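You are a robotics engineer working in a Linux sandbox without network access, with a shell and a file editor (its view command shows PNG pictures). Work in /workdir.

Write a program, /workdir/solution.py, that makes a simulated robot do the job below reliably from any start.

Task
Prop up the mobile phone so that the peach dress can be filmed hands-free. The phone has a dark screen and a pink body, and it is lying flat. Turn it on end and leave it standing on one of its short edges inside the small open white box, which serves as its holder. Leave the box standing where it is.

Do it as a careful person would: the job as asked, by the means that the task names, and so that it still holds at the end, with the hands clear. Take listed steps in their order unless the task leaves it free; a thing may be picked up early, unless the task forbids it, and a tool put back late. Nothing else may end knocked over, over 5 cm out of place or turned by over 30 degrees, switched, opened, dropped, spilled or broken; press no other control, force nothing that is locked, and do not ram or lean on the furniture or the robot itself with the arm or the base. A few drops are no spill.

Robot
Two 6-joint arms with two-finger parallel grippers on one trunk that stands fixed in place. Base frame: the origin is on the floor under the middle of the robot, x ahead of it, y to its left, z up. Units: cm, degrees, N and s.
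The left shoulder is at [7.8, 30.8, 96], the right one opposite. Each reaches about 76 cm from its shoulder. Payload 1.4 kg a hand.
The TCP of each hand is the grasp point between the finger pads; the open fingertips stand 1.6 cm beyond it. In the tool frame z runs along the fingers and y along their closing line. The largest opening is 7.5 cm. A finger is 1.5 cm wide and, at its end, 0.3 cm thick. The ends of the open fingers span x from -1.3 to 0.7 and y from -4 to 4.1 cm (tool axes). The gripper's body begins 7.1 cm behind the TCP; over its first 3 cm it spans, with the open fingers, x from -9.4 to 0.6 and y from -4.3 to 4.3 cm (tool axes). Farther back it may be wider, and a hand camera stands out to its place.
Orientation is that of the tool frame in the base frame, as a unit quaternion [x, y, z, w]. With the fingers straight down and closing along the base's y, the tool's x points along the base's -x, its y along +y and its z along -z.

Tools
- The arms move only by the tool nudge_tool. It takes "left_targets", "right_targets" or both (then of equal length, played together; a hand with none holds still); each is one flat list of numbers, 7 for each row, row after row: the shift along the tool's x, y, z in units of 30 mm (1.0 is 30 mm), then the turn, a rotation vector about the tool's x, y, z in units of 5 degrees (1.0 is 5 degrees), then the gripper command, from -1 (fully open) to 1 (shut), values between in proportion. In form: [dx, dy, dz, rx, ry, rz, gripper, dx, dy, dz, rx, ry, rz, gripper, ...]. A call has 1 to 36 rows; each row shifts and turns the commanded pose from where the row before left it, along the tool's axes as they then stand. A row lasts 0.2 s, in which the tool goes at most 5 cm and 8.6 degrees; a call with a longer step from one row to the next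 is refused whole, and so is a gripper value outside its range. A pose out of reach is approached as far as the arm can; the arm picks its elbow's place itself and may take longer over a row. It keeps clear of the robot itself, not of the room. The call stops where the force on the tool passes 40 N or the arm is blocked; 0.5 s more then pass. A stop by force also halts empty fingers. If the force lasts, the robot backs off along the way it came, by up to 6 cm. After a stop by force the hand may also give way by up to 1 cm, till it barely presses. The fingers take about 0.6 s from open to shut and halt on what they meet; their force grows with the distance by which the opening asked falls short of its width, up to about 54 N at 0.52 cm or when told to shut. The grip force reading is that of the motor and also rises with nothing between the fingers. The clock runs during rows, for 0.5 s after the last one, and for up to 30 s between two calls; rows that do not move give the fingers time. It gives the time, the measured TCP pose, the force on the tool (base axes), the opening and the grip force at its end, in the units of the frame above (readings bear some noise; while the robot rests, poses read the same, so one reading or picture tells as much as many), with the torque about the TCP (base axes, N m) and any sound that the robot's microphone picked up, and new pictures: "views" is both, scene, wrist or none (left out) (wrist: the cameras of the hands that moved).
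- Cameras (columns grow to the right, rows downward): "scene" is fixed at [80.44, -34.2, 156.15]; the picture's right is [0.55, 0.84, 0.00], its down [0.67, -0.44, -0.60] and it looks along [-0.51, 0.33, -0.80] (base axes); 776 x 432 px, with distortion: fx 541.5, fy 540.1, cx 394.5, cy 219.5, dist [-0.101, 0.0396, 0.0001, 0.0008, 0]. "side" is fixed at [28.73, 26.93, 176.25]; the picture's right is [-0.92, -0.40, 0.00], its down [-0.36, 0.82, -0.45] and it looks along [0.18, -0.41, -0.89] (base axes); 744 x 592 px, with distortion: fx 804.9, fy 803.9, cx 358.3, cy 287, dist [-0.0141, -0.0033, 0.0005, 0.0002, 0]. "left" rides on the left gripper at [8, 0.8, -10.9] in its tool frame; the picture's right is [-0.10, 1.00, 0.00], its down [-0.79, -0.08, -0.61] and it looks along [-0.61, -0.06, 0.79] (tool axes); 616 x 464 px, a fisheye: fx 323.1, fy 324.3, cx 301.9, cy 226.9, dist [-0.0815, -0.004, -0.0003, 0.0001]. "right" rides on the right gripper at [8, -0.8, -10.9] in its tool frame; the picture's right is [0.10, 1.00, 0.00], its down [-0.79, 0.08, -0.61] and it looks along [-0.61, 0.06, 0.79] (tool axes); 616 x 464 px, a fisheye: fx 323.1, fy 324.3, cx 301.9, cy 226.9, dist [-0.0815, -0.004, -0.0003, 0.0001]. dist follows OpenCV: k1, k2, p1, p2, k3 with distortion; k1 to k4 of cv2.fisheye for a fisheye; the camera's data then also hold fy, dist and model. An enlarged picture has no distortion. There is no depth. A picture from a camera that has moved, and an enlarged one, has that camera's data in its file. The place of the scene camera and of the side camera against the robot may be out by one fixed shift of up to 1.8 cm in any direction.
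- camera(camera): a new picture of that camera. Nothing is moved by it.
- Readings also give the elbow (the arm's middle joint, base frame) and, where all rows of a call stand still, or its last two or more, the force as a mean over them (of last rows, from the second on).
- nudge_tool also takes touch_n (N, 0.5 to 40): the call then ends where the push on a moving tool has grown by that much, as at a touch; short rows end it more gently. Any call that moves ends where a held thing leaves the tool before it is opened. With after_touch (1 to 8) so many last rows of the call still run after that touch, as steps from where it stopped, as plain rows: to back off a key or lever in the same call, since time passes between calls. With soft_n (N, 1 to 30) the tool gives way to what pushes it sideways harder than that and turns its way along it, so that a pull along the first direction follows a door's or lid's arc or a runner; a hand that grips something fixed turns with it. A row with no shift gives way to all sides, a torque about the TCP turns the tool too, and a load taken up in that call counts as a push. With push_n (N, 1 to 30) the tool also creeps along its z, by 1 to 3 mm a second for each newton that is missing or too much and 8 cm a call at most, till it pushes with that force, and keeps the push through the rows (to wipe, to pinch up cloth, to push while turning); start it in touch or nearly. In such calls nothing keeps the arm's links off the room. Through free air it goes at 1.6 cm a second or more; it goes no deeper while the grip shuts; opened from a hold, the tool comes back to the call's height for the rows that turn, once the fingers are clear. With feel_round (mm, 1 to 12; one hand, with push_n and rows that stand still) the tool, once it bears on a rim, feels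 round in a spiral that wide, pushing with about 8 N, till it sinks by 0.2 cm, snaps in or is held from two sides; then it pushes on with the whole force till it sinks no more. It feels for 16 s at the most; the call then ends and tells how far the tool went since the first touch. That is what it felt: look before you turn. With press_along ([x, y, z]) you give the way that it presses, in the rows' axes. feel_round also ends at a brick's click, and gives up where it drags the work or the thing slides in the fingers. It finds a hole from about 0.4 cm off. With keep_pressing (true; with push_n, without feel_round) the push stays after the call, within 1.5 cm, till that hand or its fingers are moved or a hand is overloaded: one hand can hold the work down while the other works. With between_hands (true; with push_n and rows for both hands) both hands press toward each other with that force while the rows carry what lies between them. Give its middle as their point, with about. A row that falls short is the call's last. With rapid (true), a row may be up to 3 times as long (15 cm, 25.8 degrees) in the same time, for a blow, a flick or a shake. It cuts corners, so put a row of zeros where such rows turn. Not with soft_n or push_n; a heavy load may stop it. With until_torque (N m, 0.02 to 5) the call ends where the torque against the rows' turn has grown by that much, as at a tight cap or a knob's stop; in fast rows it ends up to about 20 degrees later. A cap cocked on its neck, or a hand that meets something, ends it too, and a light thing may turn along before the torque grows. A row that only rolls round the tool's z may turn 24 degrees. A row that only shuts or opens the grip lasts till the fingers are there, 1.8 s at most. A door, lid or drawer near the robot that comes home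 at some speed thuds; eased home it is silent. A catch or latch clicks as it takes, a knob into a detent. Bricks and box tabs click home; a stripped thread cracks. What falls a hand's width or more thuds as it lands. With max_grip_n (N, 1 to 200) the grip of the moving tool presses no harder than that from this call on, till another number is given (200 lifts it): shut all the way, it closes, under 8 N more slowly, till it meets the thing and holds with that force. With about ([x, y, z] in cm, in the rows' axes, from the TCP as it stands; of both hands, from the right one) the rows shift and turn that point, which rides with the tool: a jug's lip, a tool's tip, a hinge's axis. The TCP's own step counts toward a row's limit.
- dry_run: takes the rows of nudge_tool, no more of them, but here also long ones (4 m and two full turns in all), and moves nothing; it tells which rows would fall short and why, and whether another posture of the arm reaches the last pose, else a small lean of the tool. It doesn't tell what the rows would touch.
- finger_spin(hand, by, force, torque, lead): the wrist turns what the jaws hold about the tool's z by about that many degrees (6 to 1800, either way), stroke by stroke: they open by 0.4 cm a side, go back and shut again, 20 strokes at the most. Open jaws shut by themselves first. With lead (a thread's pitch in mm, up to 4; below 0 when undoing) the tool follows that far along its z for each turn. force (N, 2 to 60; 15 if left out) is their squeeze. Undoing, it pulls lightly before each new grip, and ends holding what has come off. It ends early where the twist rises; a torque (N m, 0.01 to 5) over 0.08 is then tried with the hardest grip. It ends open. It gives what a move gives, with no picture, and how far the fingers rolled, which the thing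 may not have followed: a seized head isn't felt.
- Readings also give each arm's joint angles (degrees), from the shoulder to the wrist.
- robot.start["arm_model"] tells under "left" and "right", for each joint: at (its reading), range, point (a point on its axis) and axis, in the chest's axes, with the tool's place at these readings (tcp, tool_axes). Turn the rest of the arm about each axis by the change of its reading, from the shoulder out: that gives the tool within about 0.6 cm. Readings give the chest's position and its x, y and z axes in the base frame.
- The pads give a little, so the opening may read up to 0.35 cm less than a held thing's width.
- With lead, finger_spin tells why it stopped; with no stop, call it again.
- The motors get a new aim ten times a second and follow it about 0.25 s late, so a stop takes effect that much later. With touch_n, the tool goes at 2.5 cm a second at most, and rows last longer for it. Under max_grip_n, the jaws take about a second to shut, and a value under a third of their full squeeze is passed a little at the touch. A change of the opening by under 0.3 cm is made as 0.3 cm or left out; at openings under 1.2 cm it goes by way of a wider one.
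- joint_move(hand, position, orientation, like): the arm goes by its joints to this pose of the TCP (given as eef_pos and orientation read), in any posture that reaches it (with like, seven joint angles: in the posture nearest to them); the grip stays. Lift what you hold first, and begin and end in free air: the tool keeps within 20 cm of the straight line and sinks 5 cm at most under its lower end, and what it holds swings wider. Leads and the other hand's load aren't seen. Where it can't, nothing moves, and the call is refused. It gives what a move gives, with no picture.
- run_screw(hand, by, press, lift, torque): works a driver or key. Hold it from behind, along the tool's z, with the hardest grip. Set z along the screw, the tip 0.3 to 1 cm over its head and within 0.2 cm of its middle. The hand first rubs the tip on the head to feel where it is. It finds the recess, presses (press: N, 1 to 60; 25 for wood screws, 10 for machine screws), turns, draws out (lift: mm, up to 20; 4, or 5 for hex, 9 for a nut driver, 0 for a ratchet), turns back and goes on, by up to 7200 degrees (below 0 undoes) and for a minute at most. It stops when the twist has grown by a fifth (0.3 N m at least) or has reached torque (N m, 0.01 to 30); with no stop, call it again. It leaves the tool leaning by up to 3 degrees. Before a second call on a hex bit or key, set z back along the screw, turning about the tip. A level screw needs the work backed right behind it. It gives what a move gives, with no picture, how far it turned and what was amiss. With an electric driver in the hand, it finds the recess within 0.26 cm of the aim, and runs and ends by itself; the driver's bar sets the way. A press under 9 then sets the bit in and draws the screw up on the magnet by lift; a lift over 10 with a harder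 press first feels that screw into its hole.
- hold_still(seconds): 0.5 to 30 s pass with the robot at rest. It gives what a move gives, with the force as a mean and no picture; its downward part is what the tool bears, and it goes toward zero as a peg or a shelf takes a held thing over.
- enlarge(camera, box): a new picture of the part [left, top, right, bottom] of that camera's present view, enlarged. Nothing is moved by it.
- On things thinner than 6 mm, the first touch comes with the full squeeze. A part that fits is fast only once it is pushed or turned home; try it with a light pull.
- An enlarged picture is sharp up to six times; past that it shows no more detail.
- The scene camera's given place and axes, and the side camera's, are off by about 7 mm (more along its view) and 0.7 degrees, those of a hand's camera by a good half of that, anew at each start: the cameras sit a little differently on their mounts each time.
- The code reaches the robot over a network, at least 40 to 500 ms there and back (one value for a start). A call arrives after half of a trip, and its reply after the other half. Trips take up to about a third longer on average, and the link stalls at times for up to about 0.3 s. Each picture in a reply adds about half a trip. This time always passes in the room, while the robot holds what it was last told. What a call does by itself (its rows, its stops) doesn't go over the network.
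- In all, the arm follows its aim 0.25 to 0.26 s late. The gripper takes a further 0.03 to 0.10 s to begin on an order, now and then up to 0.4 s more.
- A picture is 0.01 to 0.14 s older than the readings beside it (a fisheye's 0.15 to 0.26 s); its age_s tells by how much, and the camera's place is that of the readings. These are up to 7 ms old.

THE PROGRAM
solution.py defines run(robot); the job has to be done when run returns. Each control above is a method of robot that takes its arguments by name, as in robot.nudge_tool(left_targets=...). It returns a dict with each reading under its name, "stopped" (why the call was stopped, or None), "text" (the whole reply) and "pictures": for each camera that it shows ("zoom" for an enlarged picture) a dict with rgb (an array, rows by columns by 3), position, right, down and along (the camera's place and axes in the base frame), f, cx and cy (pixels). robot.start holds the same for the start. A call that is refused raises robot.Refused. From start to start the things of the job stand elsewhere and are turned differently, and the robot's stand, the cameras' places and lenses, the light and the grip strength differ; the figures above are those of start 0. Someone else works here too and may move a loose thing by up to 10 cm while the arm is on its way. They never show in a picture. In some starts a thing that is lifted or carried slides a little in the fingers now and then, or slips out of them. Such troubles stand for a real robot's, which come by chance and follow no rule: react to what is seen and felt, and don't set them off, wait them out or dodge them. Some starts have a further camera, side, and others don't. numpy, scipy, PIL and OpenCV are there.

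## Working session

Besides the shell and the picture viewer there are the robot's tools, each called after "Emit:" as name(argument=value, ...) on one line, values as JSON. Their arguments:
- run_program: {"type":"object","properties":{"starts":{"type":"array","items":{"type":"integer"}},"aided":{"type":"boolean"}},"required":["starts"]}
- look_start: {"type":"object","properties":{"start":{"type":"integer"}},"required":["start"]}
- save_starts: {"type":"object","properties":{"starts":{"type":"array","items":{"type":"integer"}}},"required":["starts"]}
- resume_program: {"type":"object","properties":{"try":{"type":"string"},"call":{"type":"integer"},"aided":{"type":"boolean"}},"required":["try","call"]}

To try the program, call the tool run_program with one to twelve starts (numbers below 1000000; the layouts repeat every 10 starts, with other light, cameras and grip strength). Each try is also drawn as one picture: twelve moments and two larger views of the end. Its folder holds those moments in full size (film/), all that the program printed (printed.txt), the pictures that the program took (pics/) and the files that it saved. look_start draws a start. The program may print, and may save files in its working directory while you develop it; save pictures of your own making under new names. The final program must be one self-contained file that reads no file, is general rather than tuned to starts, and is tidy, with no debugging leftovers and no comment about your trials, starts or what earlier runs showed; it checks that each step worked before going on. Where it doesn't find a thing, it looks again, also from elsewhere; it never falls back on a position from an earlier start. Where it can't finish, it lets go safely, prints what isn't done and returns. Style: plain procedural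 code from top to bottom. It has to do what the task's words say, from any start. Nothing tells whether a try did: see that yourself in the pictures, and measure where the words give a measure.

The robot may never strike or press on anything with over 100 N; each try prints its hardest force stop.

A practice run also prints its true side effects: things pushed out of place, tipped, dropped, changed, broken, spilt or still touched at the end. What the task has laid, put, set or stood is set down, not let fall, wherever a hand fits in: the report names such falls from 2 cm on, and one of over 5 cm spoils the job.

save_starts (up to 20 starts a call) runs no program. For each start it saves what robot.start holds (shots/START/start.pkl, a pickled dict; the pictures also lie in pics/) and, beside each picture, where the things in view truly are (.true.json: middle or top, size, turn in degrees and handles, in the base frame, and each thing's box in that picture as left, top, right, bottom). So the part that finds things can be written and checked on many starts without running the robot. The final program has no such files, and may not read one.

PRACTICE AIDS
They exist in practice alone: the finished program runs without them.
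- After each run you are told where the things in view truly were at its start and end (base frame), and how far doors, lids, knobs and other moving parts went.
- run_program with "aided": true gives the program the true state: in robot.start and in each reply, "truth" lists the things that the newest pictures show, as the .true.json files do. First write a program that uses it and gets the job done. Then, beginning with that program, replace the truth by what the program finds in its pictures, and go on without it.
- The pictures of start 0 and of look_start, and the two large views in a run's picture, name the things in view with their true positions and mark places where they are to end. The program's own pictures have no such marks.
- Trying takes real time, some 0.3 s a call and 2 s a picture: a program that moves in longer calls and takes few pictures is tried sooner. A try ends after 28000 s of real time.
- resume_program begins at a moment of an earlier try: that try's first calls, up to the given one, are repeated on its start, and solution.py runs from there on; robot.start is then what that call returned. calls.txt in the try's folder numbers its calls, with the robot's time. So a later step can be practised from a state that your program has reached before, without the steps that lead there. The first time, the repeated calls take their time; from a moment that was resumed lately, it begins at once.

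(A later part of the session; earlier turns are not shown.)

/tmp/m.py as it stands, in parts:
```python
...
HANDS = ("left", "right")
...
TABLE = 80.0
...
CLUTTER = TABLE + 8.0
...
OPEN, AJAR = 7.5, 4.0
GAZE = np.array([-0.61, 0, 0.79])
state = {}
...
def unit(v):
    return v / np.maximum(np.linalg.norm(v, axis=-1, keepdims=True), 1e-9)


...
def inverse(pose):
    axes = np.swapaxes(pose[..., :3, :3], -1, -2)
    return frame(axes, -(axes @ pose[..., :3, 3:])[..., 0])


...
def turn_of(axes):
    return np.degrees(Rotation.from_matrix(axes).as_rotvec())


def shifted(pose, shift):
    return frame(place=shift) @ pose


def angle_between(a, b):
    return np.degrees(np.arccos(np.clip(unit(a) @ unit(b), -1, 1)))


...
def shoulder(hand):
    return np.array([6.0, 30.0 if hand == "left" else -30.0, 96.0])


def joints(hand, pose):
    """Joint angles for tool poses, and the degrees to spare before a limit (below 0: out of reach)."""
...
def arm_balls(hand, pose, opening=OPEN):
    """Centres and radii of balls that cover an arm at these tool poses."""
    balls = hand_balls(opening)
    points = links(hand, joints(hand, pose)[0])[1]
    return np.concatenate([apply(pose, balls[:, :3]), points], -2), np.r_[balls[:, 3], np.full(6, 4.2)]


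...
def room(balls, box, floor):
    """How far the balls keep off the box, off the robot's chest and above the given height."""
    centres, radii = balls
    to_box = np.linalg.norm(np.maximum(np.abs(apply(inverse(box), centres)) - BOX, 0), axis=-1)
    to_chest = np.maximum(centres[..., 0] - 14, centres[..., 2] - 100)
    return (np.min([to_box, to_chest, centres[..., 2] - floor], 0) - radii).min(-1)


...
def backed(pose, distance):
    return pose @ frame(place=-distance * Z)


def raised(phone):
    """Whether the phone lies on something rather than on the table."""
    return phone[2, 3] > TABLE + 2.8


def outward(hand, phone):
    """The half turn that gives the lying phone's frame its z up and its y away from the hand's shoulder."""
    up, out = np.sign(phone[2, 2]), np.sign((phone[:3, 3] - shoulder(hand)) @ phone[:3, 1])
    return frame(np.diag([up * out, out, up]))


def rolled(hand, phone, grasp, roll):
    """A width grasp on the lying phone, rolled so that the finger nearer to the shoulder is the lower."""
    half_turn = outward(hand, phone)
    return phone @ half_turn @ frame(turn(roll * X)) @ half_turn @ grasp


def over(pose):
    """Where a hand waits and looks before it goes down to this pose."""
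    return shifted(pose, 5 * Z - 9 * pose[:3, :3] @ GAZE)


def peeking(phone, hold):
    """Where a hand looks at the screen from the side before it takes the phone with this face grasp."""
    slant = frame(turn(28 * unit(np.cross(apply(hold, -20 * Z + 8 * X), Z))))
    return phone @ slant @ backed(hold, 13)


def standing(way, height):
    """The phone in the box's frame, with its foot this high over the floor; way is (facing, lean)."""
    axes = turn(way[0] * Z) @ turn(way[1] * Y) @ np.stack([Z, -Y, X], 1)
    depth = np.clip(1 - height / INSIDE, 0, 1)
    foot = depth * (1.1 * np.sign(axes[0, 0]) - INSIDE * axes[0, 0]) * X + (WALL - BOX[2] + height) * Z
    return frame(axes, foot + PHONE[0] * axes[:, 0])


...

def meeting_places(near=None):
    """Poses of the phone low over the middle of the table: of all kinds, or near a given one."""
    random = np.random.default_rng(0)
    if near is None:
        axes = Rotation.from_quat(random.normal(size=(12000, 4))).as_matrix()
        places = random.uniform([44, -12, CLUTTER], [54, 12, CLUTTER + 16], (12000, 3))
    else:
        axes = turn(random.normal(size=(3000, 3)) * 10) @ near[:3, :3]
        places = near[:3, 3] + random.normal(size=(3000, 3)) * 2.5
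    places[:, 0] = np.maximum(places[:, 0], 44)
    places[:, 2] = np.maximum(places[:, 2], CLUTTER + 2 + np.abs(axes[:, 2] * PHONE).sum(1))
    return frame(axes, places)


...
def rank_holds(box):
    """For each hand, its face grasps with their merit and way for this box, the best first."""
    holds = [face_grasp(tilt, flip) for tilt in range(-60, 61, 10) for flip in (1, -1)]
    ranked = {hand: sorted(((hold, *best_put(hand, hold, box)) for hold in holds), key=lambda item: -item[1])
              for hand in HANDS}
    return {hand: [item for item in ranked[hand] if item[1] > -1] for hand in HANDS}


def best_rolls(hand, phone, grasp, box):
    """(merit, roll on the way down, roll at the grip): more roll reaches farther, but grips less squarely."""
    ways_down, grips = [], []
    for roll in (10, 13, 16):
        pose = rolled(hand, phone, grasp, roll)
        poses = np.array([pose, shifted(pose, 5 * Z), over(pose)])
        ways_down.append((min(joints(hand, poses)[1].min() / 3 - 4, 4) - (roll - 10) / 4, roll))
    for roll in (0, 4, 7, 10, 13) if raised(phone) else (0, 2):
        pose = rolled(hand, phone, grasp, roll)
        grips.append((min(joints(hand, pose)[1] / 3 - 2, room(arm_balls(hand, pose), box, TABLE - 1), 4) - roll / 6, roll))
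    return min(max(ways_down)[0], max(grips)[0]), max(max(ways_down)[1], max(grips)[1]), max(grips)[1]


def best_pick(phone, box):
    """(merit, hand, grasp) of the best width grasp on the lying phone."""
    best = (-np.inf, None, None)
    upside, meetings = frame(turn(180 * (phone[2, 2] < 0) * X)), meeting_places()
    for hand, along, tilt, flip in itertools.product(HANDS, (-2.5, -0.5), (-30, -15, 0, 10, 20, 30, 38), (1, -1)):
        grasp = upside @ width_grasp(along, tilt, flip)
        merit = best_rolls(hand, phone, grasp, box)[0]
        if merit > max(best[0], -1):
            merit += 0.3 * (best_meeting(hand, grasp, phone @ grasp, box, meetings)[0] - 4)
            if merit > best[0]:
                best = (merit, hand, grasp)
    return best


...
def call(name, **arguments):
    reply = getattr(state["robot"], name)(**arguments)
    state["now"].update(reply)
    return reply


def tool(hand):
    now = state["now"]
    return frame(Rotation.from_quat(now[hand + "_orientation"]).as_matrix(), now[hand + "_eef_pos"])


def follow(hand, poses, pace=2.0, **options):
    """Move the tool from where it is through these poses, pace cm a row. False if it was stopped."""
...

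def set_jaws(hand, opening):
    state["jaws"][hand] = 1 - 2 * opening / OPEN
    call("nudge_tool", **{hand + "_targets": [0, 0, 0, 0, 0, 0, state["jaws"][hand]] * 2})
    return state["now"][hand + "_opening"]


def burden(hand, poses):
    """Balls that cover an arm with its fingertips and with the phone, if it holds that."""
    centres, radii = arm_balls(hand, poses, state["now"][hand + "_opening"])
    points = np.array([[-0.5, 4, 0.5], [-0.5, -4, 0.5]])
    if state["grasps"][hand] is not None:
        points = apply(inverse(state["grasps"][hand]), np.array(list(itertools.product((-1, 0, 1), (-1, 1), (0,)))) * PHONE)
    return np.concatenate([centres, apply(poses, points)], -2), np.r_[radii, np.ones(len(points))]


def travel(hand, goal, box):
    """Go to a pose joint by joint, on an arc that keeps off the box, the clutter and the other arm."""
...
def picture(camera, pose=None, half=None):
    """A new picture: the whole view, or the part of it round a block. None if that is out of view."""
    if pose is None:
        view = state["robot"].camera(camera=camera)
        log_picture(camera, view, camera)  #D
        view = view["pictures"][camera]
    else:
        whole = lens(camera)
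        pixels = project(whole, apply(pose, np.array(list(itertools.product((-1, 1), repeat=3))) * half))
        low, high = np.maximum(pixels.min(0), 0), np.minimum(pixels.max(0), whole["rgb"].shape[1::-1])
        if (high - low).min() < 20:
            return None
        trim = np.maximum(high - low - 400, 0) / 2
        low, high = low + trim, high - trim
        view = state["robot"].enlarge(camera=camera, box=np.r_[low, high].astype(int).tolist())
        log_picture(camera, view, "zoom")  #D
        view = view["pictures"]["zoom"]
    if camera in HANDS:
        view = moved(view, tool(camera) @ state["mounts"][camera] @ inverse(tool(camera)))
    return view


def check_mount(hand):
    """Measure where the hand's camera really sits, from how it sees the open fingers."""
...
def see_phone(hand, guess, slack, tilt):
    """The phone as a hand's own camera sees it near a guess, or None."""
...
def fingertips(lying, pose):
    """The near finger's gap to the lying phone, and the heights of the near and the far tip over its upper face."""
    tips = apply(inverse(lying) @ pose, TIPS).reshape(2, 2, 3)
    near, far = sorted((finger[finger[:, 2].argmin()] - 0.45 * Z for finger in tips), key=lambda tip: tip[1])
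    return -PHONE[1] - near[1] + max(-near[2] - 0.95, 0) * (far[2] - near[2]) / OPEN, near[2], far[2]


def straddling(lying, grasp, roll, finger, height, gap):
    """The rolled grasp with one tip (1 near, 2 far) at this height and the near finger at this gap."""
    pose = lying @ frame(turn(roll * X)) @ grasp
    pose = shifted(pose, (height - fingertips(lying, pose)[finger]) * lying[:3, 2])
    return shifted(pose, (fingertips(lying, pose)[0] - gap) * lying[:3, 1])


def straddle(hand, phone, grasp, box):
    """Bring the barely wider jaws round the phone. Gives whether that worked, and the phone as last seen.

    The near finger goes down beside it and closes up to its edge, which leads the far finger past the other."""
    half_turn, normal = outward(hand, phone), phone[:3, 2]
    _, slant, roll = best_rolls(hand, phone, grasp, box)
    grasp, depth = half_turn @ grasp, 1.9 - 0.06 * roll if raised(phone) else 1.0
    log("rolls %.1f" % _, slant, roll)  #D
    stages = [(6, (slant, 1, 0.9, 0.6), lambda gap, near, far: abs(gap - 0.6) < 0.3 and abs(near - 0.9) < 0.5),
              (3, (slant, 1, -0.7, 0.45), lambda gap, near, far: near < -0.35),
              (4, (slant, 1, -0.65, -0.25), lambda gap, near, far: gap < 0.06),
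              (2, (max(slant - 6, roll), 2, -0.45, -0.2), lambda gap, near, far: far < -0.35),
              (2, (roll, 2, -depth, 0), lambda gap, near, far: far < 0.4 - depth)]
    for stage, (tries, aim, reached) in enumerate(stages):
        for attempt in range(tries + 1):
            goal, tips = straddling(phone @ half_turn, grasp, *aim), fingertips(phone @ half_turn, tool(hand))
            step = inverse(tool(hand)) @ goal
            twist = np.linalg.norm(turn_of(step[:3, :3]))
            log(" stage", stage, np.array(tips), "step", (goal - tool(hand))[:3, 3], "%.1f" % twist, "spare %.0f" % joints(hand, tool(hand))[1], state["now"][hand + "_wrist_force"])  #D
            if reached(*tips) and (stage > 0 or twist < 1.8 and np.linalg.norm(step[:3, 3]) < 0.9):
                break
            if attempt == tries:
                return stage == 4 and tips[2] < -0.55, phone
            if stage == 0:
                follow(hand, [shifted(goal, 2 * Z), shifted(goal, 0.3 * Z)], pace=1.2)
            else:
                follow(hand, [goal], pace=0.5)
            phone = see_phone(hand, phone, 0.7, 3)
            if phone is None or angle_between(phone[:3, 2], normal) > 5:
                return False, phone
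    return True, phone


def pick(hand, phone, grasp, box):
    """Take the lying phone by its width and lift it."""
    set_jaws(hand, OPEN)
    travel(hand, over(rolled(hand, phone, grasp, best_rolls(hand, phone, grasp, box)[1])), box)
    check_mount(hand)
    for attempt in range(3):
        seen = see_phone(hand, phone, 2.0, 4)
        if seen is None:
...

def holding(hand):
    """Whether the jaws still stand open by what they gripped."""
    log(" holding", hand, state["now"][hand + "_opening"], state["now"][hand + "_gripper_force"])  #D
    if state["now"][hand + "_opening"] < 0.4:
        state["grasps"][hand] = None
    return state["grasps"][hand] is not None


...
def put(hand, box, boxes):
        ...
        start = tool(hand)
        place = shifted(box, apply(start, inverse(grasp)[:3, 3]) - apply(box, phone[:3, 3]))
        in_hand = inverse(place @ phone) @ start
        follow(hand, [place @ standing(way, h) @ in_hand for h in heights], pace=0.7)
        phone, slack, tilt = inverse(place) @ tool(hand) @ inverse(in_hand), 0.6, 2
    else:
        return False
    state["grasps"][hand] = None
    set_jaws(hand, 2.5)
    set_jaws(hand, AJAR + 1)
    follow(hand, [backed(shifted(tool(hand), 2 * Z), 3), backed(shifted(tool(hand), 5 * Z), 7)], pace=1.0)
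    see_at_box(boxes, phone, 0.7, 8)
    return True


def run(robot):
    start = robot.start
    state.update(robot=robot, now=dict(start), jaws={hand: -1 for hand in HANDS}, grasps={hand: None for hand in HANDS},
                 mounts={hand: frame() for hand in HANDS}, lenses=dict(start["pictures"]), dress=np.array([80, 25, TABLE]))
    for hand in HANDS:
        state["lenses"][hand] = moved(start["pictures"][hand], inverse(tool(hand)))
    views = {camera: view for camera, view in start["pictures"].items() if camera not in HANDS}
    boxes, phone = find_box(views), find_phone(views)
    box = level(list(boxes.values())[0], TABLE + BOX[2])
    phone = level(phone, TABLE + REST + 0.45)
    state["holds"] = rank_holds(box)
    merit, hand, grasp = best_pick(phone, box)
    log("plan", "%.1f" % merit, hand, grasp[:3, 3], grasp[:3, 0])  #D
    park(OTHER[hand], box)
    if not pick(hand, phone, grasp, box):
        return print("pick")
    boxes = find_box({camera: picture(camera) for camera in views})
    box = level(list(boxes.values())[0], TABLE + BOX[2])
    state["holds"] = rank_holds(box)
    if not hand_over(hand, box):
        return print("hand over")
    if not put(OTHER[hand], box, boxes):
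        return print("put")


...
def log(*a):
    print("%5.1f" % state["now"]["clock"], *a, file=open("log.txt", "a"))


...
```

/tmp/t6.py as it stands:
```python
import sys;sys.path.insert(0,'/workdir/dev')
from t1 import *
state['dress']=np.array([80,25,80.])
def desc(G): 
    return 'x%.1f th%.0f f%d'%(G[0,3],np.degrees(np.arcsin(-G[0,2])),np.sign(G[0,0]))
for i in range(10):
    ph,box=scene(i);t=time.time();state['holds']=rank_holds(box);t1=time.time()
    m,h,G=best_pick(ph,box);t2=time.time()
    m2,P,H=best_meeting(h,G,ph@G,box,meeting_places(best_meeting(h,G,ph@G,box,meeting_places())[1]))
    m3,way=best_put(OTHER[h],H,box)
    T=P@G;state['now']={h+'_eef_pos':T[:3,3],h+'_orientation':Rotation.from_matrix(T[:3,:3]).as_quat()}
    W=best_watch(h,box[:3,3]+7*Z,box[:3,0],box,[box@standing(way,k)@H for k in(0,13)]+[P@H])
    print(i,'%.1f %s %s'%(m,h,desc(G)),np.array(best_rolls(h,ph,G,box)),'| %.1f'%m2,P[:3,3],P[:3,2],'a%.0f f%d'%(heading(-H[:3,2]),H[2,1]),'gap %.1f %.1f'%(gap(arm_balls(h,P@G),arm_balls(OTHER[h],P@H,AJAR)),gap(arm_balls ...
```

View /workdir/runs/012_start4/film.png

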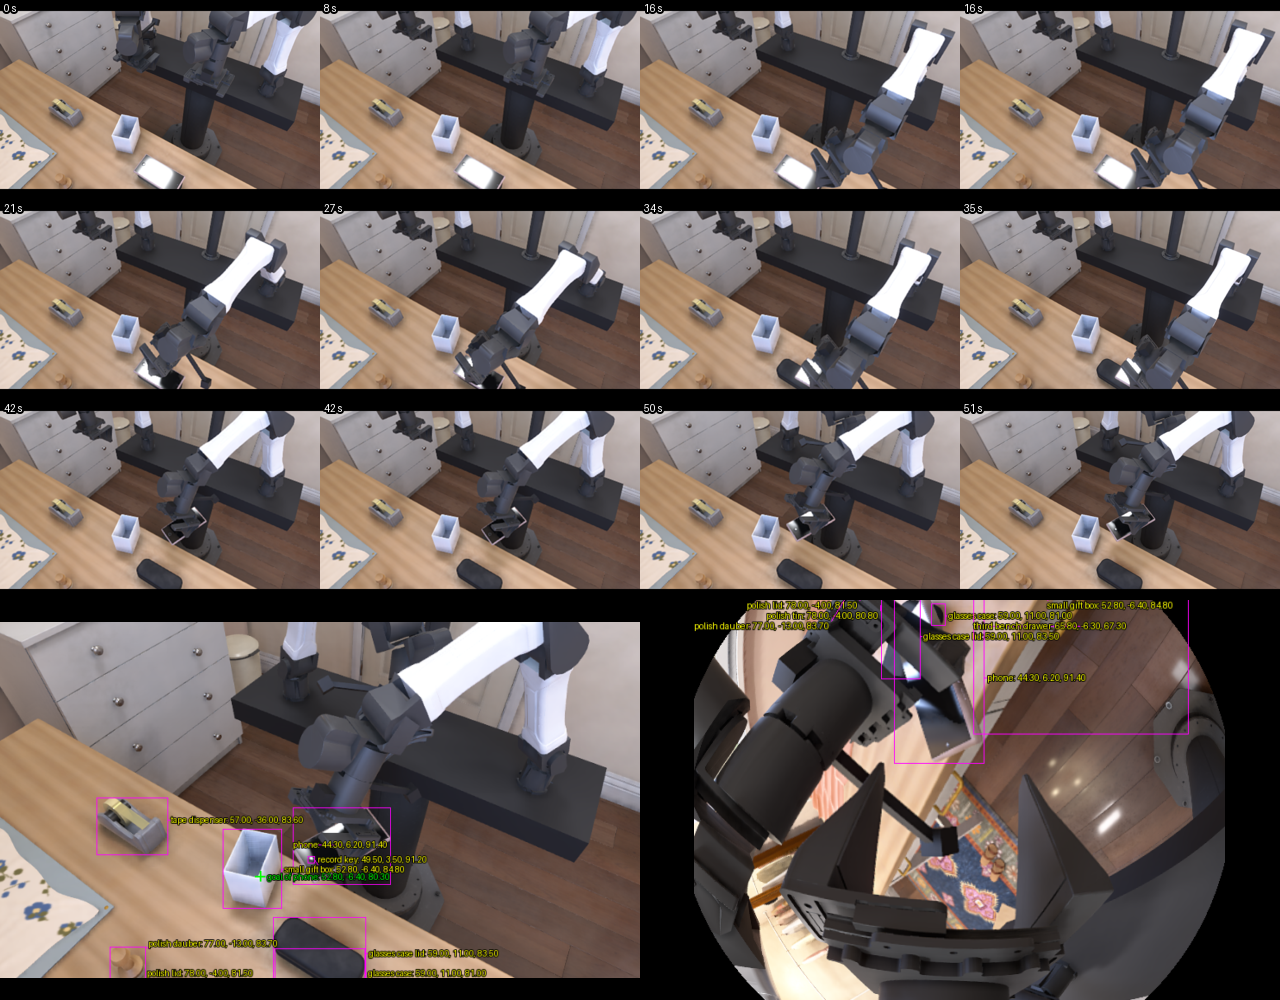

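```bash
cd /workdir && python3 - <<'E'
p='src/c_plan.py'; s=open(p).read()
a=s.index('def over('); b=s.index('def peeking(')
s=s[:a]+'''def over(hand, pose):
    """Where a hand waits and looks before it goes down to this pose."""
    return shifted(pose, 5 * Z - 9 * pose[:3, :3] @ GAZE + 3 * unit((shoulder(hand) - pose[:3, 3]) * [1, 1, 0]))


'''+s[b:]
a=s.index('def best_rolls('); b=s.index('def best_pick(')
s=s[:a]+'''def best_roll(hand, phone, grasp, box):
    """(merit, roll) for the grip: more roll reaches farther, but grips less squarely."""
    pose = rolled(hand, phone, grasp, slant(phone))
    way_down = joints(hand, np.array([pose, shifted(pose, 4 * Z), over(hand, pose)]))[1].min() / 3 - 3
    rolls = (0, 4, 8, 12, 15, 18) if raised(phone) else (0, 2)
    poses = np.array([rolled(hand, phone, grasp, roll) for roll in rolls])
    merits = np.minimum(joints(hand, poses)[1] / 3 - 3, np.minimum(room(arm_balls(hand, poses), box, TABLE - 1), 4))
    merits -= np.array(rolls) / 6
    return min(way_down, merits.max()), rolls[merits.argmax()]


'''+s[b:]
s=s.replace("best_rolls(hand, phone, grasp, box)[0]","best_roll(hand, phone, grasp, box)[0]")
s=s.replace('''def outward(hand, phone):''','''def slant(phone):
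    """The roll with which the jaws come down on the lying phone."""
    return 18 if raised(phone) else 11


def outward(hand, phone):''')
s=s.replace("depth * (1.1 * np.sign","depth * (1.7 * np.sign")
s=s.replace('''def meeting_places(near=None):
    """Poses of the phone low over the middle of the table: of all kinds, or near a given one."""
    random = np.random.default_rng(0)''','''def meeting_places(near=None):
    """Poses of the phone low over the middle of the table: of all kinds, or near a given one."""
    random, front = np.random.default_rng(0), state["front"]''')
s=s.replace("random.uniform([44, -12, CLUTTER], [54, 12, CLUTTER + 16]","random.uniform([front, -12, CLUTTER], [front + 8, 12, CLUTTER + 16]")
s=s.replace("np.maximum(places[:, 0], 44)","np.maximum(places[:, 0], front)")
open(p,'w').write(s)

p='src/g_task.py'; s=open(p).read()
a=s.index('def straddle('); b=s.index('def holding(')
s=s[:a]+'''def straddle(hand, phone, grasp, box):
    """Bring the barely wider jaws round the phone. Gives the phone as last seen, or None if that failed.

    The near finger goes down beside it and closes up to its edge, which leads the far finger past the other."""
    half_turn, normal = outward(hand, phone), phone[:3, 2]
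    lean, roll = slant(phone), best_roll(hand, phone, grasp, box)[1]
    log("roll", best_roll(hand, phone, grasp, box))  #D
    beside, past, home = (-1.5, (lean, 2, -0.9), 1.9 - 0.04 * roll) if raised(phone) else (-0.75, (3, 2, -0.7), 1.0)
    grasp, pushes, descents, sinkings = half_turn @ grasp, 0, 0, 0
    for attempt in range(18):
        lying, pose = phone @ half_turn, tool(hand)
        gap, near, far = fingertips(lying, pose)
        log(" tips", np.array([gap, near, far]), "along %.2f" % (inverse(lying) @ pose @ inverse(grasp))[0, 3], "spare %.0f" % joints(hand, pose)[1], state["now"][hand + "_wrist_force"])  #D
        if near < 0.1 and gap < -0.3 or far < -0.1 and gap > 0.5 or angle_between(phone[:3, 2], normal) > 4.5:
            return None
        if far < -0.45:
            goal = straddling(lying, grasp, roll, 2, -home, 0.05)
            if sinkings == 2 or far < 0.45 - home and np.linalg.norm(turn_of((inverse(pose) @ goal)[:3, :3])) < 3:
                return phone if far < -0.55 else None
            sinkings += 1
        elif near < beside + 0.45 and gap > 0.1 and not descents:
            goal = shifted(pose, (gap + 0.25) * lying[:3, 1] + max(0.45 - far, 0) * lying[:3, 2])
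            pushes += 1
        elif near < beside + 0.45:
            goal = straddling(lying, grasp, *past, -0.1)
            descents += 1
        else:
            goal = straddling(lying, grasp, lean, 1, min(max(near, 0.8), 1.3), 0.6)
            step = inverse(pose) @ goal
            if near < 0.3 or abs(gap - 0.6) < 0.3 and np.linalg.norm(step[:3, 3]) < 0.8 and np.linalg.norm(turn_of(step[:3, :3])) < 2:
                goal = straddling(lying, grasp, lean, 1, beside, 0.55)
        if pushes > 4 or descents > 2:
            return None
        follow(hand, [goal], pace=0.5 if near < 2 else 1.2)
        phone = see_phone(hand, phone, 0.7, 3)
        if phone is None:
            return None
    return None


def pick(hand, phone, grasp, box):
    """Take the lying phone by its width and lift it."""
    set_jaws(hand, OPEN)
    travel(hand, over(hand, rolled(hand, phone, grasp, slant(phone))), box)
    check_mount(hand)
    for attempt in range(3):
        phone = see_phone(hand, phone, 2.0, 4)
        if phone is None:
            return False
        between = straddle(hand, phone, grasp, box)
        if between is not None:
            width = set_jaws(hand, 0)
            log(" shut", width)  #D
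            if width > 6.5:
                state["grasps"][hand] = inverse(between) @ tool(hand)
                follow(hand, [backed(shifted(tool(hand), 1.5 * Z), 1), over(hand, tool(hand))], pace=1.0)
                return holding(hand)
            set_jaws(hand, OPEN)
        follow(hand, [backed(shifted(tool(hand), 2 * Z), 2), over(hand, rolled(hand, phone, grasp, slant(phone)))], pace=1.0)
    return False


'''+s[b:]
s=s.replace('''    set_jaws(hand, 2.5)
    set_jaws(hand, AJAR + 1)
''','''    set_jaws(hand, *np.arange(1.5, 5.1, 0.5))
''')
s=s.replace('''    state["holds"] = rank_holds(box)
    merit, hand, grasp''','''    state["holds"], state["front"] = rank_holds(box), max(phone[0, 3] - 8, 44)
    merit, hand, grasp''')
open(p,'w').write(s)

p='src/e_motion.py'; s=open(p).read()
a=s.index('def set_jaws('); b=s.index('def burden(')
s=s[:a]+'''def set_jaws(hand, *openings):
    """Take the jaws through these openings, and give the one they come to."""
    commands = [1 - 2 * opening / OPEN for opening in (*openings, openings[-1])]
    state["jaws"][hand] = commands[-1]
    call("nudge_tool", **{hand + "_targets": [value for command in commands for value in (0, 0, 0, 0, 0, 0, command)]})
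    return state["now"][hand + "_opening"]


'''+s[b:]
open(p,'w').write(s)

p='src/f_look.py'; s=open(p).read()
s=s.replace('''view = state["robot"].camera(camera=camera)''','''view = call("camera", camera=camera)''')
s=s.replace('''view = state["robot"].enlarge(camera=camera, box=np.r_[low, high].astype(int).tolist())''','''before = tool(camera) if camera in HANDS else None  #D
        view = call("enlarge", camera=camera, box=np.r_[low, high].astype(int).tolist())
        if camera in HANDS and np.linalg.norm((tool(camera) - before)[:3, 3]) > 0.1: log("  still moving", (tool(camera) - before)[:3, 3])  #D
        if len(_LOG) == 0: log(list(view))  #D''')
open(p,'w').write(s)
E
./build.sh; cd dev; cp m.py /tmp/m.py; sed -i 's/best_rolls/best_roll/; s/state\[.holds.\]=rank_holds(box);/state["holds"]=rank_holds(box);state["front"]=max(ph[0,3]-8,44);/' /tmp/t6.py; python3 /tmp/t6.py
```

```text
897 /workdir/final.py
0 2.5 left x-0.5 th38 f1 [3.3 4. ] | 1.2 [50.5  7.  94.5] [0.4 0.4 0.8] a40 f1 gap 2.3 5.1 | 2.8 (168, -9) False W [ 44.  12. 110.] 18.0 0.5
1 3.3 left x-0.5 th30 f1 [4. 0.] | 1.8 [49.5 12.2 94.5] [0.3 0.4 0.8] a30 f1 gap 2.3 5.3 | 3.4 (180, -4) False W [ 32.  18. 110.] 18.0 0.5
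2 2.1 left x-0.5 th38 f1 [3.3 4. ] | -0.2 [46.   5.8 92.8] [ 0.2 -0.3  1. ] a60 f-1 gap -0.5 2.5 | 3.5 (0, -4) True W [ 44.   6. 110.] 13.0 0.3
3 2.3 left x-0.5 th30 f1 [3.3 4. ] | 0.8 [46.  12.  93.2] [0.3 0.1 0.9] a50 f-1 gap 0.2 3.9 | 4.0 (0, -4) True W [ 50.  12. 104.] 15.0 0.4
4 0.5 left x-0.5 th30 f1 [ 1.5 15. ] | 0.7 [51.  12.3 93.3] [0.2 0.2 1. ] a50 f-1 gap 0.2 3.9 | 4.0 (180, -4) True W [ 44.  12. 110.] 27.0 0.4
5 2.3 left x-0.5 th30 f1 [3.3 4. ] | 0.8 [46.  12.  93.2] [0.3 0.1 0.9] a50 f-1 gap 0.2 3.9 | 4.0 (180, -4) True W [ 38.  18. 110.] 25.0 0.4
6 1.9 left x-0.5 th38 f1 [2.7 8. ] | 1.6 [51.3  9.1 93.9] [0.2 0.4 0.9] a30 f1 gap 2.2 5.0 | 3.6 (180, 9) True W [ 44.  12. 110.] 24.0 0.4
7 3.3 left x-0.5 th20 f1 [4. 0.] | 1.9 [44.6  5.4 93.4] [0.3 0.3 0.9] a50 f-1 gap 1.5 6.2 | 4.0 (180, -4) True W [ 44.   6. 110.] 21.0 0.3
8 2.5 left x-0.5 th38 f1 [3.3 4. ] | 1.4 [49.8 12.5 93.8] [0.2 0.4 0.9] a30 f1 gap 2.2 5.3 | 3.1 (-12, -4) False W [ 38.  18. 110.] 22.0 0.5
9 3.0 left x-0.5 th30 f1 [4. 0.] | 1.0 [44.   8.1 93.2] [0.3 0.1 0.9] a50 f-1 gap 0.2 3.7 | 4.0 (180, -4) True W [ 44.   6. 110.] 22.0 0.3
```

Emit:
run_program(starts=[4,14,6,20,22,21], aided=true)

```text
start 4: the program ran to its end; ended at 101 s after 71 calls; force stops 0; side effects: none; picture: runs/013_start4/film.png
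truly, at the start (base frame, cm): phone middle [59.0, 11.0, 84.6], turned -90.0 degrees; small gift box top [52.8, -6.4, 80.3], turned 109.0 degrees; small gift box middle [52.8, -6.4, 84.8], turned 109.0 degrees; record key middle [59.0, 5.2, 85.2], slid to -0.0 (shut 0.0, open 0.2); glasses case lid middle [59.0, 11.0, 83.5], turned to -0.0 degrees (shut 0.0, open 105.0); glasses case middle [59.0, 11.0, 81.0], turned -90.0 degrees; tape dispenser middle [57.0, -36.0, 83.6], turned -90.0 degrees
truly, at the end (base frame, cm): phone middle [53.3, -7.2, 87.8], turned -72.0 degrees; small gift box top [52.8, -6.4, 80.3], turned 109.0 degrees; small gift box middle [52.8, -6.4, 84.8], turned 109.0 degrees; record key middle [53.1, -6.6, 82.0], slid to -0.0 (shut 0.0, open 0.2); glasses case lid middle [59.2, 11.4, 83.5], turned to -0.0 degrees (shut 0.0, open 105.0); glasses case middle [59.2, 11.4, 81.0], turned -85.0 degrees; tape dispenser middle [57.0, -36.0, 83.6], turned -90.0 degrees; polish dauber middle [77.0, -13.0, 83.7], turned -90.0 degrees; polish lid middle [78.0, -4.0, 81.5], turned -90.0 degrees; polish tin middle [78.0, -4.0, 80.8], turned -90.0 degrees; third bench drawer middle [65.8, -6.3, 67.3], slid to -0.0 (shut 0.0, open 34.0); shoe brush middle [87.5, -10.0, 82.0], turned -85.0 degrees
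truly, parts that move: record key slides from 0 (shut) to 2 (open) mm: -0 at the start, -0 to -0 on the way, -0 at the end; glasses case lid turns from 0 (shut) to 105 (open) degrees: -0 at the start, -0 to -0 on the way, -0 at the end; third bench drawer slides from 0 (shut) to 340 (open) mm: -0 at the start, -0 to -0 on the way, -0 at the end; second bench drawer slides from 0 (shut) to 340 (open) mm: 0 at the start, 0 to 0 on the way, 0 at the end

start 14: the program ran to its end; ended at 60 s after 39 calls; force stops 0; side effects: phone is still touched; picture: runs/013_start14/film.png
truly, at the start (base frame, cm): phone middle [59.0, 11.0, 84.6], turned -90.0 degrees; small gift box top [52.8, -6.4, 80.3], turned 109.0 degrees; small gift box middle [52.8, -6.4, 84.8], turned 109.0 degrees; glasses case lid middle [59.0, 11.0, 83.5], turned to -0.0 degrees (shut 0.0, open 105.0); record key middle [59.0, 5.2, 85.2], slid to -0.0 (shut 0.0, open 0.2); glasses case middle [59.0, 11.0, 81.0], turned -90.0 degrees; tape dispenser middle [57.0, -36.0, 83.6], turned -90.0 degrees
truly, at the end (base frame, cm): phone middle [52.8, 8.9, 99.8], turned 38.0 degrees; small gift box top [52.8, -6.4, 80.3], turned 109.0 degrees; record key middle [54.4, 10.9, 94.6], slid to -0.0 (shut 0.0, open 0.2); glasses case lid middle [59.2, 11.5, 83.5], turned to -0.0 degrees (shut 0.0, open 105.0); glasses case middle [59.2, 11.5, 81.0], turned -84.0 degrees; small gift box middle [52.8, -6.4, 84.8], turned 109.0 degrees; polish lid middle [78.0, -4.0, 81.5], turned -90.0 degrees; polish tin middle [78.0, -4.0, 80.8], turned -90.0 degrees; polish dauber middle [77.0, -13.0, 83.7], turned -90.0 degrees; third bench drawer middle [65.8, -6.3, 67.3], slid to -0.0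 (shut 0.0, open 34.0); shoe brush middle [87.5, -10.0, 82.0], turned -85.0 degrees
truly, parts that move: glasses case lid turns from 0 (shut) to 105 (open) degrees: -0 at the start, -0 to -0 on the way, -0 at the end; record key slides from 0 (shut) to 2 (open) mm: -0 at the start, -0 to -0 on the way, -0 at the end; third bench drawer slides from 0 (shut) to 340 (open) mm: -0 at the start, -0 to -0 on the way, -0 at the end; second bench drawer slides from 0 (shut) to 340 (open) mm: 0 at the start, 0 to 0 on the way, 0 at the end
hand over

start 6: the program ran to its end; ended at 57 s after 39 calls; force stops 0; side effects: phone is still touched; picture: runs/013_start6/film.png
truly, at the start (base frame, cm): phone middle [54.0, 1.0, 84.6], turned -90.0 degrees; small gift box top [49.1, -30.4, 80.3], turned 26.0 degrees; small gift box middle [49.1, -30.4, 84.8], turned 26.0 degrees; record key middle [54.0, -4.8, 85.2], slid to -0.0 (shut 0.0, open 0.2); tape dispenser middle [52.0, -46.0, 83.6], turned -90.0 degrees; glasses case lid middle [54.0, 1.0, 83.5], turned to -0.0 degrees (shut 0.0, open 105.0); glasses case middle [54.0, 1.0, 81.0], turned -90.0 degrees; polish dauber middle [72.0, -23.0, 83.7], turned -90.0 degrees; third bench drawer middle [60.8, -16.3, 67.3], slid to -0.0 (shut 0.0, open 34.0); second bench drawer middle [60.8, 34.2, 67.3], slid to 0.0 (shut 0.0, open 34.0)
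truly, at the end (base frame, cm): phone middle [52.5, 10.0, 96.1], turned 5.0 degrees; small gift box top [49.1, -30.4, 80.3], turned 26.0 degrees; record key middle [58.3, 10.7, 96.4], slid to -0.0 (shut 0.0, open 0.2); glasses case lid middle [54.3, 0.9, 83.5], turned to -0.0 degrees (shut 0.0, open 105.0); glasses case middle [54.3, 0.9, 81.0], turned -88.0 degrees; polish lid middle [73.0, -14.0, 81.5], turned -90.0 degrees; polish tin middle [73.0, -14.0, 80.8], turned -90.0 degrees; second bench drawer middle [60.8, 34.2, 67.3], slid to 0.0 (shut 0.0, open 34.0); third bench drawer middle [60.8, -16.3, 67.3], slid to -0.0 (shut 0.0, open 34.0); polish dauber middle [72.0, -23.0, 83.7], turned -90.0 degrees; small gift box middle [49.1, -30.4, 84.8], turned 26.0 degrees; shoe brush middle [82.5, -20.0, 82.0], turned -85.0 degrees
truly, parts that move: record key slides from 0 (shut) to 2 (open) mm: -0 at the start, -0 to -0 on the way, -0 at the end; glasses case lid turns from 0 (shut) to 105 (open) degrees: -0 at the start, -0 to -0 on the way, -0 at the end; third bench drawer slides from 0 (shut) to 340 (open) mm: -0 at the start, -0 to -0 on the way, -0 at the end; second bench drawer slides from 0 (shut) to 340 (open) mm: 0 at the start, 0 to 0 on the way, 0 at the end
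hand over

start 20: the program ran to its end; ended at 109 s after 103 calls; force stops 0; side effects: phone is still touched; gift box is still touched; picture: runs/013_start20/film.png
truly, at the start (base frame, cm): phone middle [54.0, 6.0, 84.6], turned -90.0 degrees; small gift box top [44.9, -25.6, 80.3], turned -177.0 degrees; small gift box middle [44.9, -25.6, 84.8], turned -177.0 degrees; tape dispenser middle [52.0, -41.0, 83.6], turned -90.0 degrees; record key middle [54.0, 0.2, 85.2], slid to -0.0 (shut 0.0, open 0.2); glasses case lid middle [54.0, 6.0, 83.5], turned to -0.0 degrees (shut 0.0, open 105.0); glasses case middle [54.0, 6.0, 81.0], turned -90.0 degrees
truly, at the end (base frame, cm): phone middle [42.3, -25.3, 88.0], turned 5.0 degrees; small gift box top [44.9, -25.5, 80.7], turned -177.0 degrees; small gift box middle [44.1, -25.6, 85.2], turned -177.0 degrees; record key middle [43.8, -25.3, 82.4], slid to -0.0 (shut 0.0, open 0.2); tape dispenser middle [52.0, -41.0, 83.6], turned -90.0 degrees; polish dauber middle [72.0, -18.0, 83.7], turned -90.0 degrees; third bench drawer middle [60.8, -11.3, 67.3], slid to -0.0 (shut 0.0, open 34.0); glasses case lid middle [54.8, 5.8, 83.5], turned to -0.0 degrees (shut 0.0, open 105.0); glasses case middle [54.8, 5.8, 81.0], turned -87.0 degrees; polish lid middle [73.0, -9.0, 81.5], turned -90.0 degrees; polish tin middle [73.0, -9.0, 80.8], turned -90.0 degrees; shoe brush middle [82.5, -15.0, 82.0], turned -85.0 degrees
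truly, parts that move: record key slides from 0 (shut) to 2 (open) mm: -0 at the start, -0 to -0 on the way, -0 at the end; glasses case lid turns from 0 (shut) to 105 (open) degrees: -0 at the start, -0 to -0 on the way, -0 at the end; second bench drawer slides from 0 (shut) to 340 (open) mm: 0 at the start, 0 to 0 on the way, 0 at the end; third bench drawer slides from 0 (shut) to 340 (open) mm: -0 at the start, -0 to -0 on the way, -0 at the end
put

start 22: the program ran to its end; ended at 48 s after 47 calls; force stops 0; side effects: spectacle case was pushed out of place; spectacle case lid is still touched; picture: runs/013_start22/film.png
truly, at the start (base frame, cm): phone middle [54.0, 6.0, 84.6], turned -90.0 degrees; small gift box top [44.9, -18.2, 80.3], turned -76.0 degrees; small gift box middle [44.9, -18.2, 84.8], turned -76.0 degrees; record key middle [54.0, 0.2, 85.2], slid to -0.0 (shut 0.0, open 0.2); glasses case lid middle [54.0, 6.0, 83.5], turned to -0.0 degrees (shut 0.0, open 105.0); glasses case middle [54.0, 6.0, 81.0], turned -90.0 degrees; tape dispenser middle [52.0, -41.0, 83.6], turned -90.0 degrees
truly, at the end (base frame, cm): phone middle [62.1, 3.0, 80.5], turned -85.0 degrees; small gift box top [44.9, -18.2, 80.3], turned -76.0 degrees; glasses case lid middle [45.8, 20.1, 83.5], turned to -0.0 degrees (shut 0.0, open 105.0); glasses case middle [45.8, 20.1, 81.0], turned -93.0 degrees; record key middle [62.6, -2.7, 81.1], slid to -0.0 (shut 0.0, open 0.2); small gift box middle [44.9, -18.2, 84.8], turned -76.0 degrees; tape dispenser middle [52.0, -41.0, 83.6], turned -90.0 degrees; second bench drawer middle [60.8, 39.2, 67.3], slid to 0.0 (shut 0.0, open 34.0); third bench drawer middle [60.8, -11.3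, 67.3], slid to -0.0 (shut 0.0, open 34.0); polish lid middle [73.0, -9.0, 81.5], turned -90.0 degrees; polish tin middle [73.0, -9.0, 80.8], turned -90.0 degrees; polish dauber middle [72.0, -18.0, 83.7], turned -90.0 degrees
truly, parts that move: record key slides from 0 (shut) to 2 (open) mm: -0 at the start, -0 to -0 on the way, -0 at the end; glasses case lid turns from 0 (shut) to 105 (open) degrees: -0 at the start, -0 to -0 on the way, -0 at the end; second bench drawer slides from 0 (shut) to 340 (open) mm: 0 at the start, 0 to 0 on the way, 0 at the end; third bench drawer slides from 0 (shut) to 340 (open) mm: -0 at the start, -0 to -0 on the way, -0 at the end
pick

start 21: the program ran to its end; ended at 76 s after 58 calls; force stops 0; side effects: none; picture: runs/013_start21/film.png
truly, at the start (base frame, cm): phone middle [49.0, 1.0, 84.6], turned -90.0 degrees; small gift box top [40.9, -21.1, 80.3], turned 166.0 degrees; small gift box middle [40.9, -21.1, 84.8], turned 166.0 degrees; record key middle [49.0, -4.8, 85.2], slid to -0.0 (shut 0.0, open 0.2); tape dispenser middle [47.0, -46.0, 83.6], turned -90.0 degrees; glasses case lid middle [49.0, 1.0, 83.5], turned to -0.0 degrees (shut 0.0, open 105.0); glasses case middle [49.0, 1.0, 81.0], turned -90.0 degrees; polish dauber middle [67.0, -23.0, 83.7], turned -90.0 degrees; third bench drawer middle [55.8, -16.3, 67.3], slid to -0.0 (shut 0.0, open 34.0); second bench drawer middle [55.8, 34.2, 67.3], slid to 0.0 (shut 0.0, open 34.0); polish lid middle [68.0, -14.0, 81.5], turned -90.0 degrees; polish tin middle [68.0, -14.0, 80.8], turned -90.0 degrees
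truly, at the end (base frame, cm): phone middle [37.9, -24.4, 87.8], turned -7.0 degrees; small gift box top [39.9, -24.0, 80.3], turned 173.0 degrees; small gift box middle [39.9, -24.0, 84.8], turned 173.0 degrees; record key middle [39.6, -24.6, 82.2], slid to -0.0 (shut 0.0, open 0.2); tape dispenser middle [47.0, -46.0, 83.6], turned -90.0 degrees; glasses case lid middle [49.1, 1.0, 83.5], turned to -0.0 degrees (shut 0.0, open 105.0); polish dauber middle [67.0, -23.0, 83.7], turned -90.0 degrees; glasses case middle [49.1, 1.0, 81.0], turned -90.0 degrees; polish lid middle [68.0, -14.0, 81.5], turned -90.0 degrees; polish tin middle [68.0, -14.0, 80.8], turned -90.0 degrees
truly, parts that move: record key slides from 0 (shut) to 2 (open) mm: -0 at the start, -0 to -0 on the way, -0 at the end; glasses case lid turns from 0 (shut) to 105 (open) degrees: -0 at the start, -0 to -0 on the way, -0 at the end; third bench drawer slides from 0 (shut) to 340 (open) mm: -0 at the start, -0 to -0 on the way, -0 at the end; second bench drawer slides from 0 (shut) to 340 (open) mm: 0 at the start, 0 to 0 on the way, 0 at the end
```

```bash
cd /workdir && cat > lg.sh <<'E'
#!/bin/bash
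# lg.sh run from to
sed -n "/$2/,/$3/p" /workdir/runs/$1/log.txt | grep -v ' reg\|holding' | awk '/ see /{printf "[%s] ", $4; next} {print}' | cut -c1-${W:-150}
E
chmod +x lg.sh; grep "pictures" runs/013_start4/log.txt | cut -c1-400; for s in 22 4 20; do echo == $s; ./lg.sh 013_start$s plan 'shut' | grep -v travel; done; for s in 14 6; do echo == $s;  sed -n '/shut/,$p' runs/013_start$s/log.txt | cut -c1-120; done
```

```text
  0.0 ['stopped', 'text', '3.32 times; it has an f, cx and cy of its own', 'truth', 'pictures']
== 22
  0.0 plan 2.7 left [-0.5  0.   0. ] [ 0.79  0.   -0.62]
 14.2 mount left 0.86 [ 0.54 -0.18 -0.65] [ 0.1  -0.01 -0.08]
[0.74]  14.2 roll (np.float64(3.3333333333333335), 4)
 14.2  tips [4.16 3.61 5.58] along -11.42 spare 40 [-5.6, 1.8, -0.4]
[0.74]  17.2  tips [0.76 1.28 3.54] along -0.21 spare 52 [-5.8, 2.9, -0.6]
 19.1       TRUE phone [54.5, 5.8, 84.6] -89.0 0
[0.70]  19.1  tips [-0.14  0.17  2.72] along 0.27 spare 53 [-1.1, 1.3, 4.8]
[0.69]  20.6  tips [-0.16  0.17  2.82] along 0.14 spare 53 [-0.6, 2.2, 9.1]
 22.1       TRUE phone [55.1, 5.2, 84.6] -87.0 0
[0.69]  22.1  tips [-0.16  0.12  2.72] along 0.13 spare 52 [-6.4, 2.9, 10.5]
[0.72]  23.6  tips [-0.17  0.14  2.64] along 0.09 spare 50 [-7.7, 5.8, 13.4]
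 25.1       TRUE phone [55.6, 4.6, 84.6] -87.0 0
[0.74]  25.1  tips [-0.18  0.12  2.72] along 0.14 spare 48 [-0.1, 3.0, 16.7]
[0.73]  26.5  tips [-0.17  0.13  2.62] along 0.14 spare 46 [-4.1, 4.5, 20.3]
[0.74]  28.0  tips [-0.16  0.12  2.64] along 0.13 spare 46 [-4.3, 5.2, 24.7]
[0.73]  29.6  tips [-0.15  0.08  2.64] along 0.08 spare 47 [-4.4, 6.0, 26.4]
 31.1       TRUE phone [56.7, 3.3, 84.6] -86.0 0
[0.73]  31.1  tips [-0.17  0.13  2.81] along 0.08 spare 45 [-2.6, 4.4, 28.2]
 32.4 stopped left stopped in row 3 (left hand): the arm was blocked (hand on something outside); the commanded pose is now the measured one
 32.4       TRUE phone [57.0, 2.8, 84.6] -86.0 0
[0.73]  32.4  tips [-0.12  0.13  2.79] along 0.15 spare 43 [0.5, 0.1, 4.0]
[0.73]  33.9  tips [-0.14  0.16  2.73] along 0.19 spare 39 [-5.6, 3.4, 4.9]
[0.71]  35.5  tips [-0.16  0.14  2.73] along 0.17 spare 38 [-5.5, 4.3, 8.8]
[0.73]  37.0  tips [-0.14  0.08  2.6 ] along 0.14 spare 37 [-8.8, 5.8, 11.6]
[0.72]  38.4  tips [-0.1   0.09  2.49] along 0.20 spare 36 [-6.4, 4.6, 15.8]
 39.9       TRUE phone [57.7, 2.0, 84.6] -85.0 0
 39.9       TRUE glasses case [54.3, 5.6, 81.0] -89.0 0
[0.72]  39.9  tips [-0.15  0.11  2.75] along 0.11 spare 37 [-4.2, 4.5, 17.3]
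[0.72]  41.4  tips [-0.15  0.1   2.63] along 0.13 spare 34 [-6.3, 6.3, 20.8]
[0.71]  47.4       TRUE phone [62.1, 3.0, 80.5] -85.0 0
 47.4       TRUE glasses case [45.8, 20.1, 81.0] -93.0 0
[0.19] 
== 4
  0.0 plan 0.1 left [-2.5  0.   0. ] [ 0.79  0.   -0.62]
 16.4 mount left 0.82 [ 0.58  0.32 -0.48] [ 0.1  -0.03 -0.1 ]
[0.75]  16.4 roll (np.float64(0.9249309521764006), 18)
 16.4  tips [2.81 5.32 8.35] along -9.81 spare 36 [-4.0, -1.0, -1.1]
[0.78]  20.2  tips [1.14 0.71 3.08] along -0.25 spare 19 [-13.0, 3.3, -1.4]
[0.75]  21.8  tips [0.52 0.77 3.11] along -0.04 spare 14 [-11.9, 3.6, -1.9]
[0.78]  24.1  tips [ 0.47 -1.06  1.24] along 0.06 spare 17 [-1.8, 0.6, 1.5]
[0.76]  25.7  tips [ 0.4  -1.67  0.56] along 0.23 spare 14 [-6.2, 1.0, 0.1]
[0.74]  27.4  tips [-0.03 -1.61  0.62] along 0.38 spare 11 [-6.2, 1.4, 0.2]
[0.74]  29.6  tips [ 0.13 -2.79 -0.54] along 0.27 spare 12 [-9.5, 1.1, 1.8]
 31.2       TRUE phone [59.5, 11.0, 84.6] -87.0 0
 31.2       TRUE glasses case [59.5, 11.0, 81.0] -88.0 0
[0.73]  31.2  tips [ 0.15 -3.08 -0.68] along 0.27 spare 13 [0.6, -1.3, 1.5]
[0.70]  32.8  tips [ 0.18 -3.39 -1.01] along 0.12 spare 14 [-5.1, -0.4, 1.9]
 34.6  shut 7.14
== 20
  0.0 plan 3.1 left [-0.5  0.   0. ] [ 0.79  0.   -0.62]
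 14.4 mount left 0.82 [ 0.39  0.41 -0.65] [-0.17 -0.13  0.12]
[0.78]  14.4 roll (np.float64(3.3333333333333335), 4)
 14.4  tips [4.14 4.08 6.1 ] along -11.74 spare 40 [-3.5, 0.6, 0.0]
[0.76]  18.0  tips [1.62 1.56 3.85] along 0.33 spare 49 [3.7, -0.5, 1.2]
[0.73]  19.8  tips [0.68 1.36 3.64] along 0.51 spare 48 [-5.0, 2.0, -0.8]
[0.74]  22.1  tips [-0.01 -0.89  1.52] along 0.35 spare 49 [-5.0, 1.5, 1.4]
[0.71]  23.5  tips [ 0.23 -1.59  0.78] along -0.02 spare 49 [0.5, -1.6, 2.9]
[0.70]  24.8  tips [ 0.31 -2.06  0.23] along -0.13 spare 48 [-8.7, 2.1, -0.2]
[0.71]  26.3  tips [-0.02 -2.    0.22] along -0.20 spare 47 [-9.1, 2.0, -0.4]
 28.0       TRUE phone [54.6, 5.9, 84.6] -89.0 0
 28.0       TRUE glasses case [54.4, 5.9, 81.0] -89.0 0
[0.70]  28.0  tips [ 0.06 -2.52 -0.22] along -0.04 spare 47 [0.1, 0.1, 2.2]
 29.4       TRUE phone [55.0, 5.8, 84.6] -87.0 0
 29.4       TRUE glasses case [54.9, 5.8, 81.0] -87.0 0
[0.69]  29.4  tips [ 0.23 -2.92 -0.51] along 0.11 spare 47 [-7.7, 2.9, 3.4]
[0.64]  31.1  tips [-0.   -2.99 -2.39] along -0.27 spare 21 [-11.4, 2.6, -0.7]
 33.3  shut 7.29
== 14
 33.4  shut 7.14
 37.0  holding left 7.14 60.2
 37.0       TRUE phone [55.8, 21.4, 89.5] -85.0 4
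 37.0       TRUE glasses case [59.2, 11.5, 81.0] -84.0 0
 37.0 box scene 0.78 [52.23 -6.65 84.06] [  0.44  -0.19 108.34]
 37.0 box side 0.75 [52.8  -7.96 85.22] [ -0.62   0.29 108.54]
 37.0  holding left 7.14 60.2
 37.0 see left 0.68 [ 0.02  0.08 -0.  ] [ 0.1  -0.06 -0.33]
 37.0 meeting -0.9 [53.9   8.49 98.03] -60.0 1.0
 37.0 travel left -0.3 6 0 42
 49.8  holding left 7.14 59.8
 49.8       TRUE phone [52.9, 9.0, 99.9] 38.0 82
 49.8 see left 0.67 [ 0.1  -0.12  0.1 ] [ 0.14  0.32 -0.32]
 49.8 travel right 0.7 0 6 39
 59.1 mount right 0.70 [-0.37 -0.15 -0.72] [-0.21 -0.05  0.18]
 59.1 see right 0.34 [-0.16  0.32 -0.77] [ 5.13  4.05 -8.89]
== 6
 30.0  shut 7.28
 33.7  holding left 7.28 52.7
 33.7       TRUE phone [51.4, 11.3, 90.1] -88.0 2
 33.7 box scene 0.74 [ 48.66 -29.23  84.66] [ 0.15 -0.74 26.6 ]
 33.7 box side 0.76 [ 48.7  -30.28  84.28] [-0.55 -0.33 26.26]
 33.7  holding left 7.28 52.7
 33.7 see left 0.66 [0.07 0.02 0.09] [ 0.06 -0.17  0.24]
 33.7 meeting 1.1 [52.05  9.61 94.74] 30.0 1.0
 33.7 travel left -0.1 3 0 25
 42.5  holding left 7.28 53.0
 42.5       TRUE phone [51.4, 10.0, 96.1] 4.0 20
 42.5 see left 0.67 [-0.2   0.05 -0.02] [0.32 0.32 0.06]
 42.5 travel right 0.0 0 0 30
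 49.4 mount right 0.68 [-0.46  0.01  0.4 ] [-0.12 -0.12  0.11]
 49.4 see right 0.46 [ 2.04  0.07 -1.35] [-0.06 -6.74  0.1 ]
 56.5 taken 0.0 [-1.13 -1.63  0.56] [-4.6, -3.5, 0.6]
 56.5  holding left 7.28 52.1
 56.5       TRUE phone [52.5, 10.0, 96.1] 5.0 17
 56.5 see left 0.53 [ 0.19  0.01 -0.22] [-0.85 -6.36  0.24]
```

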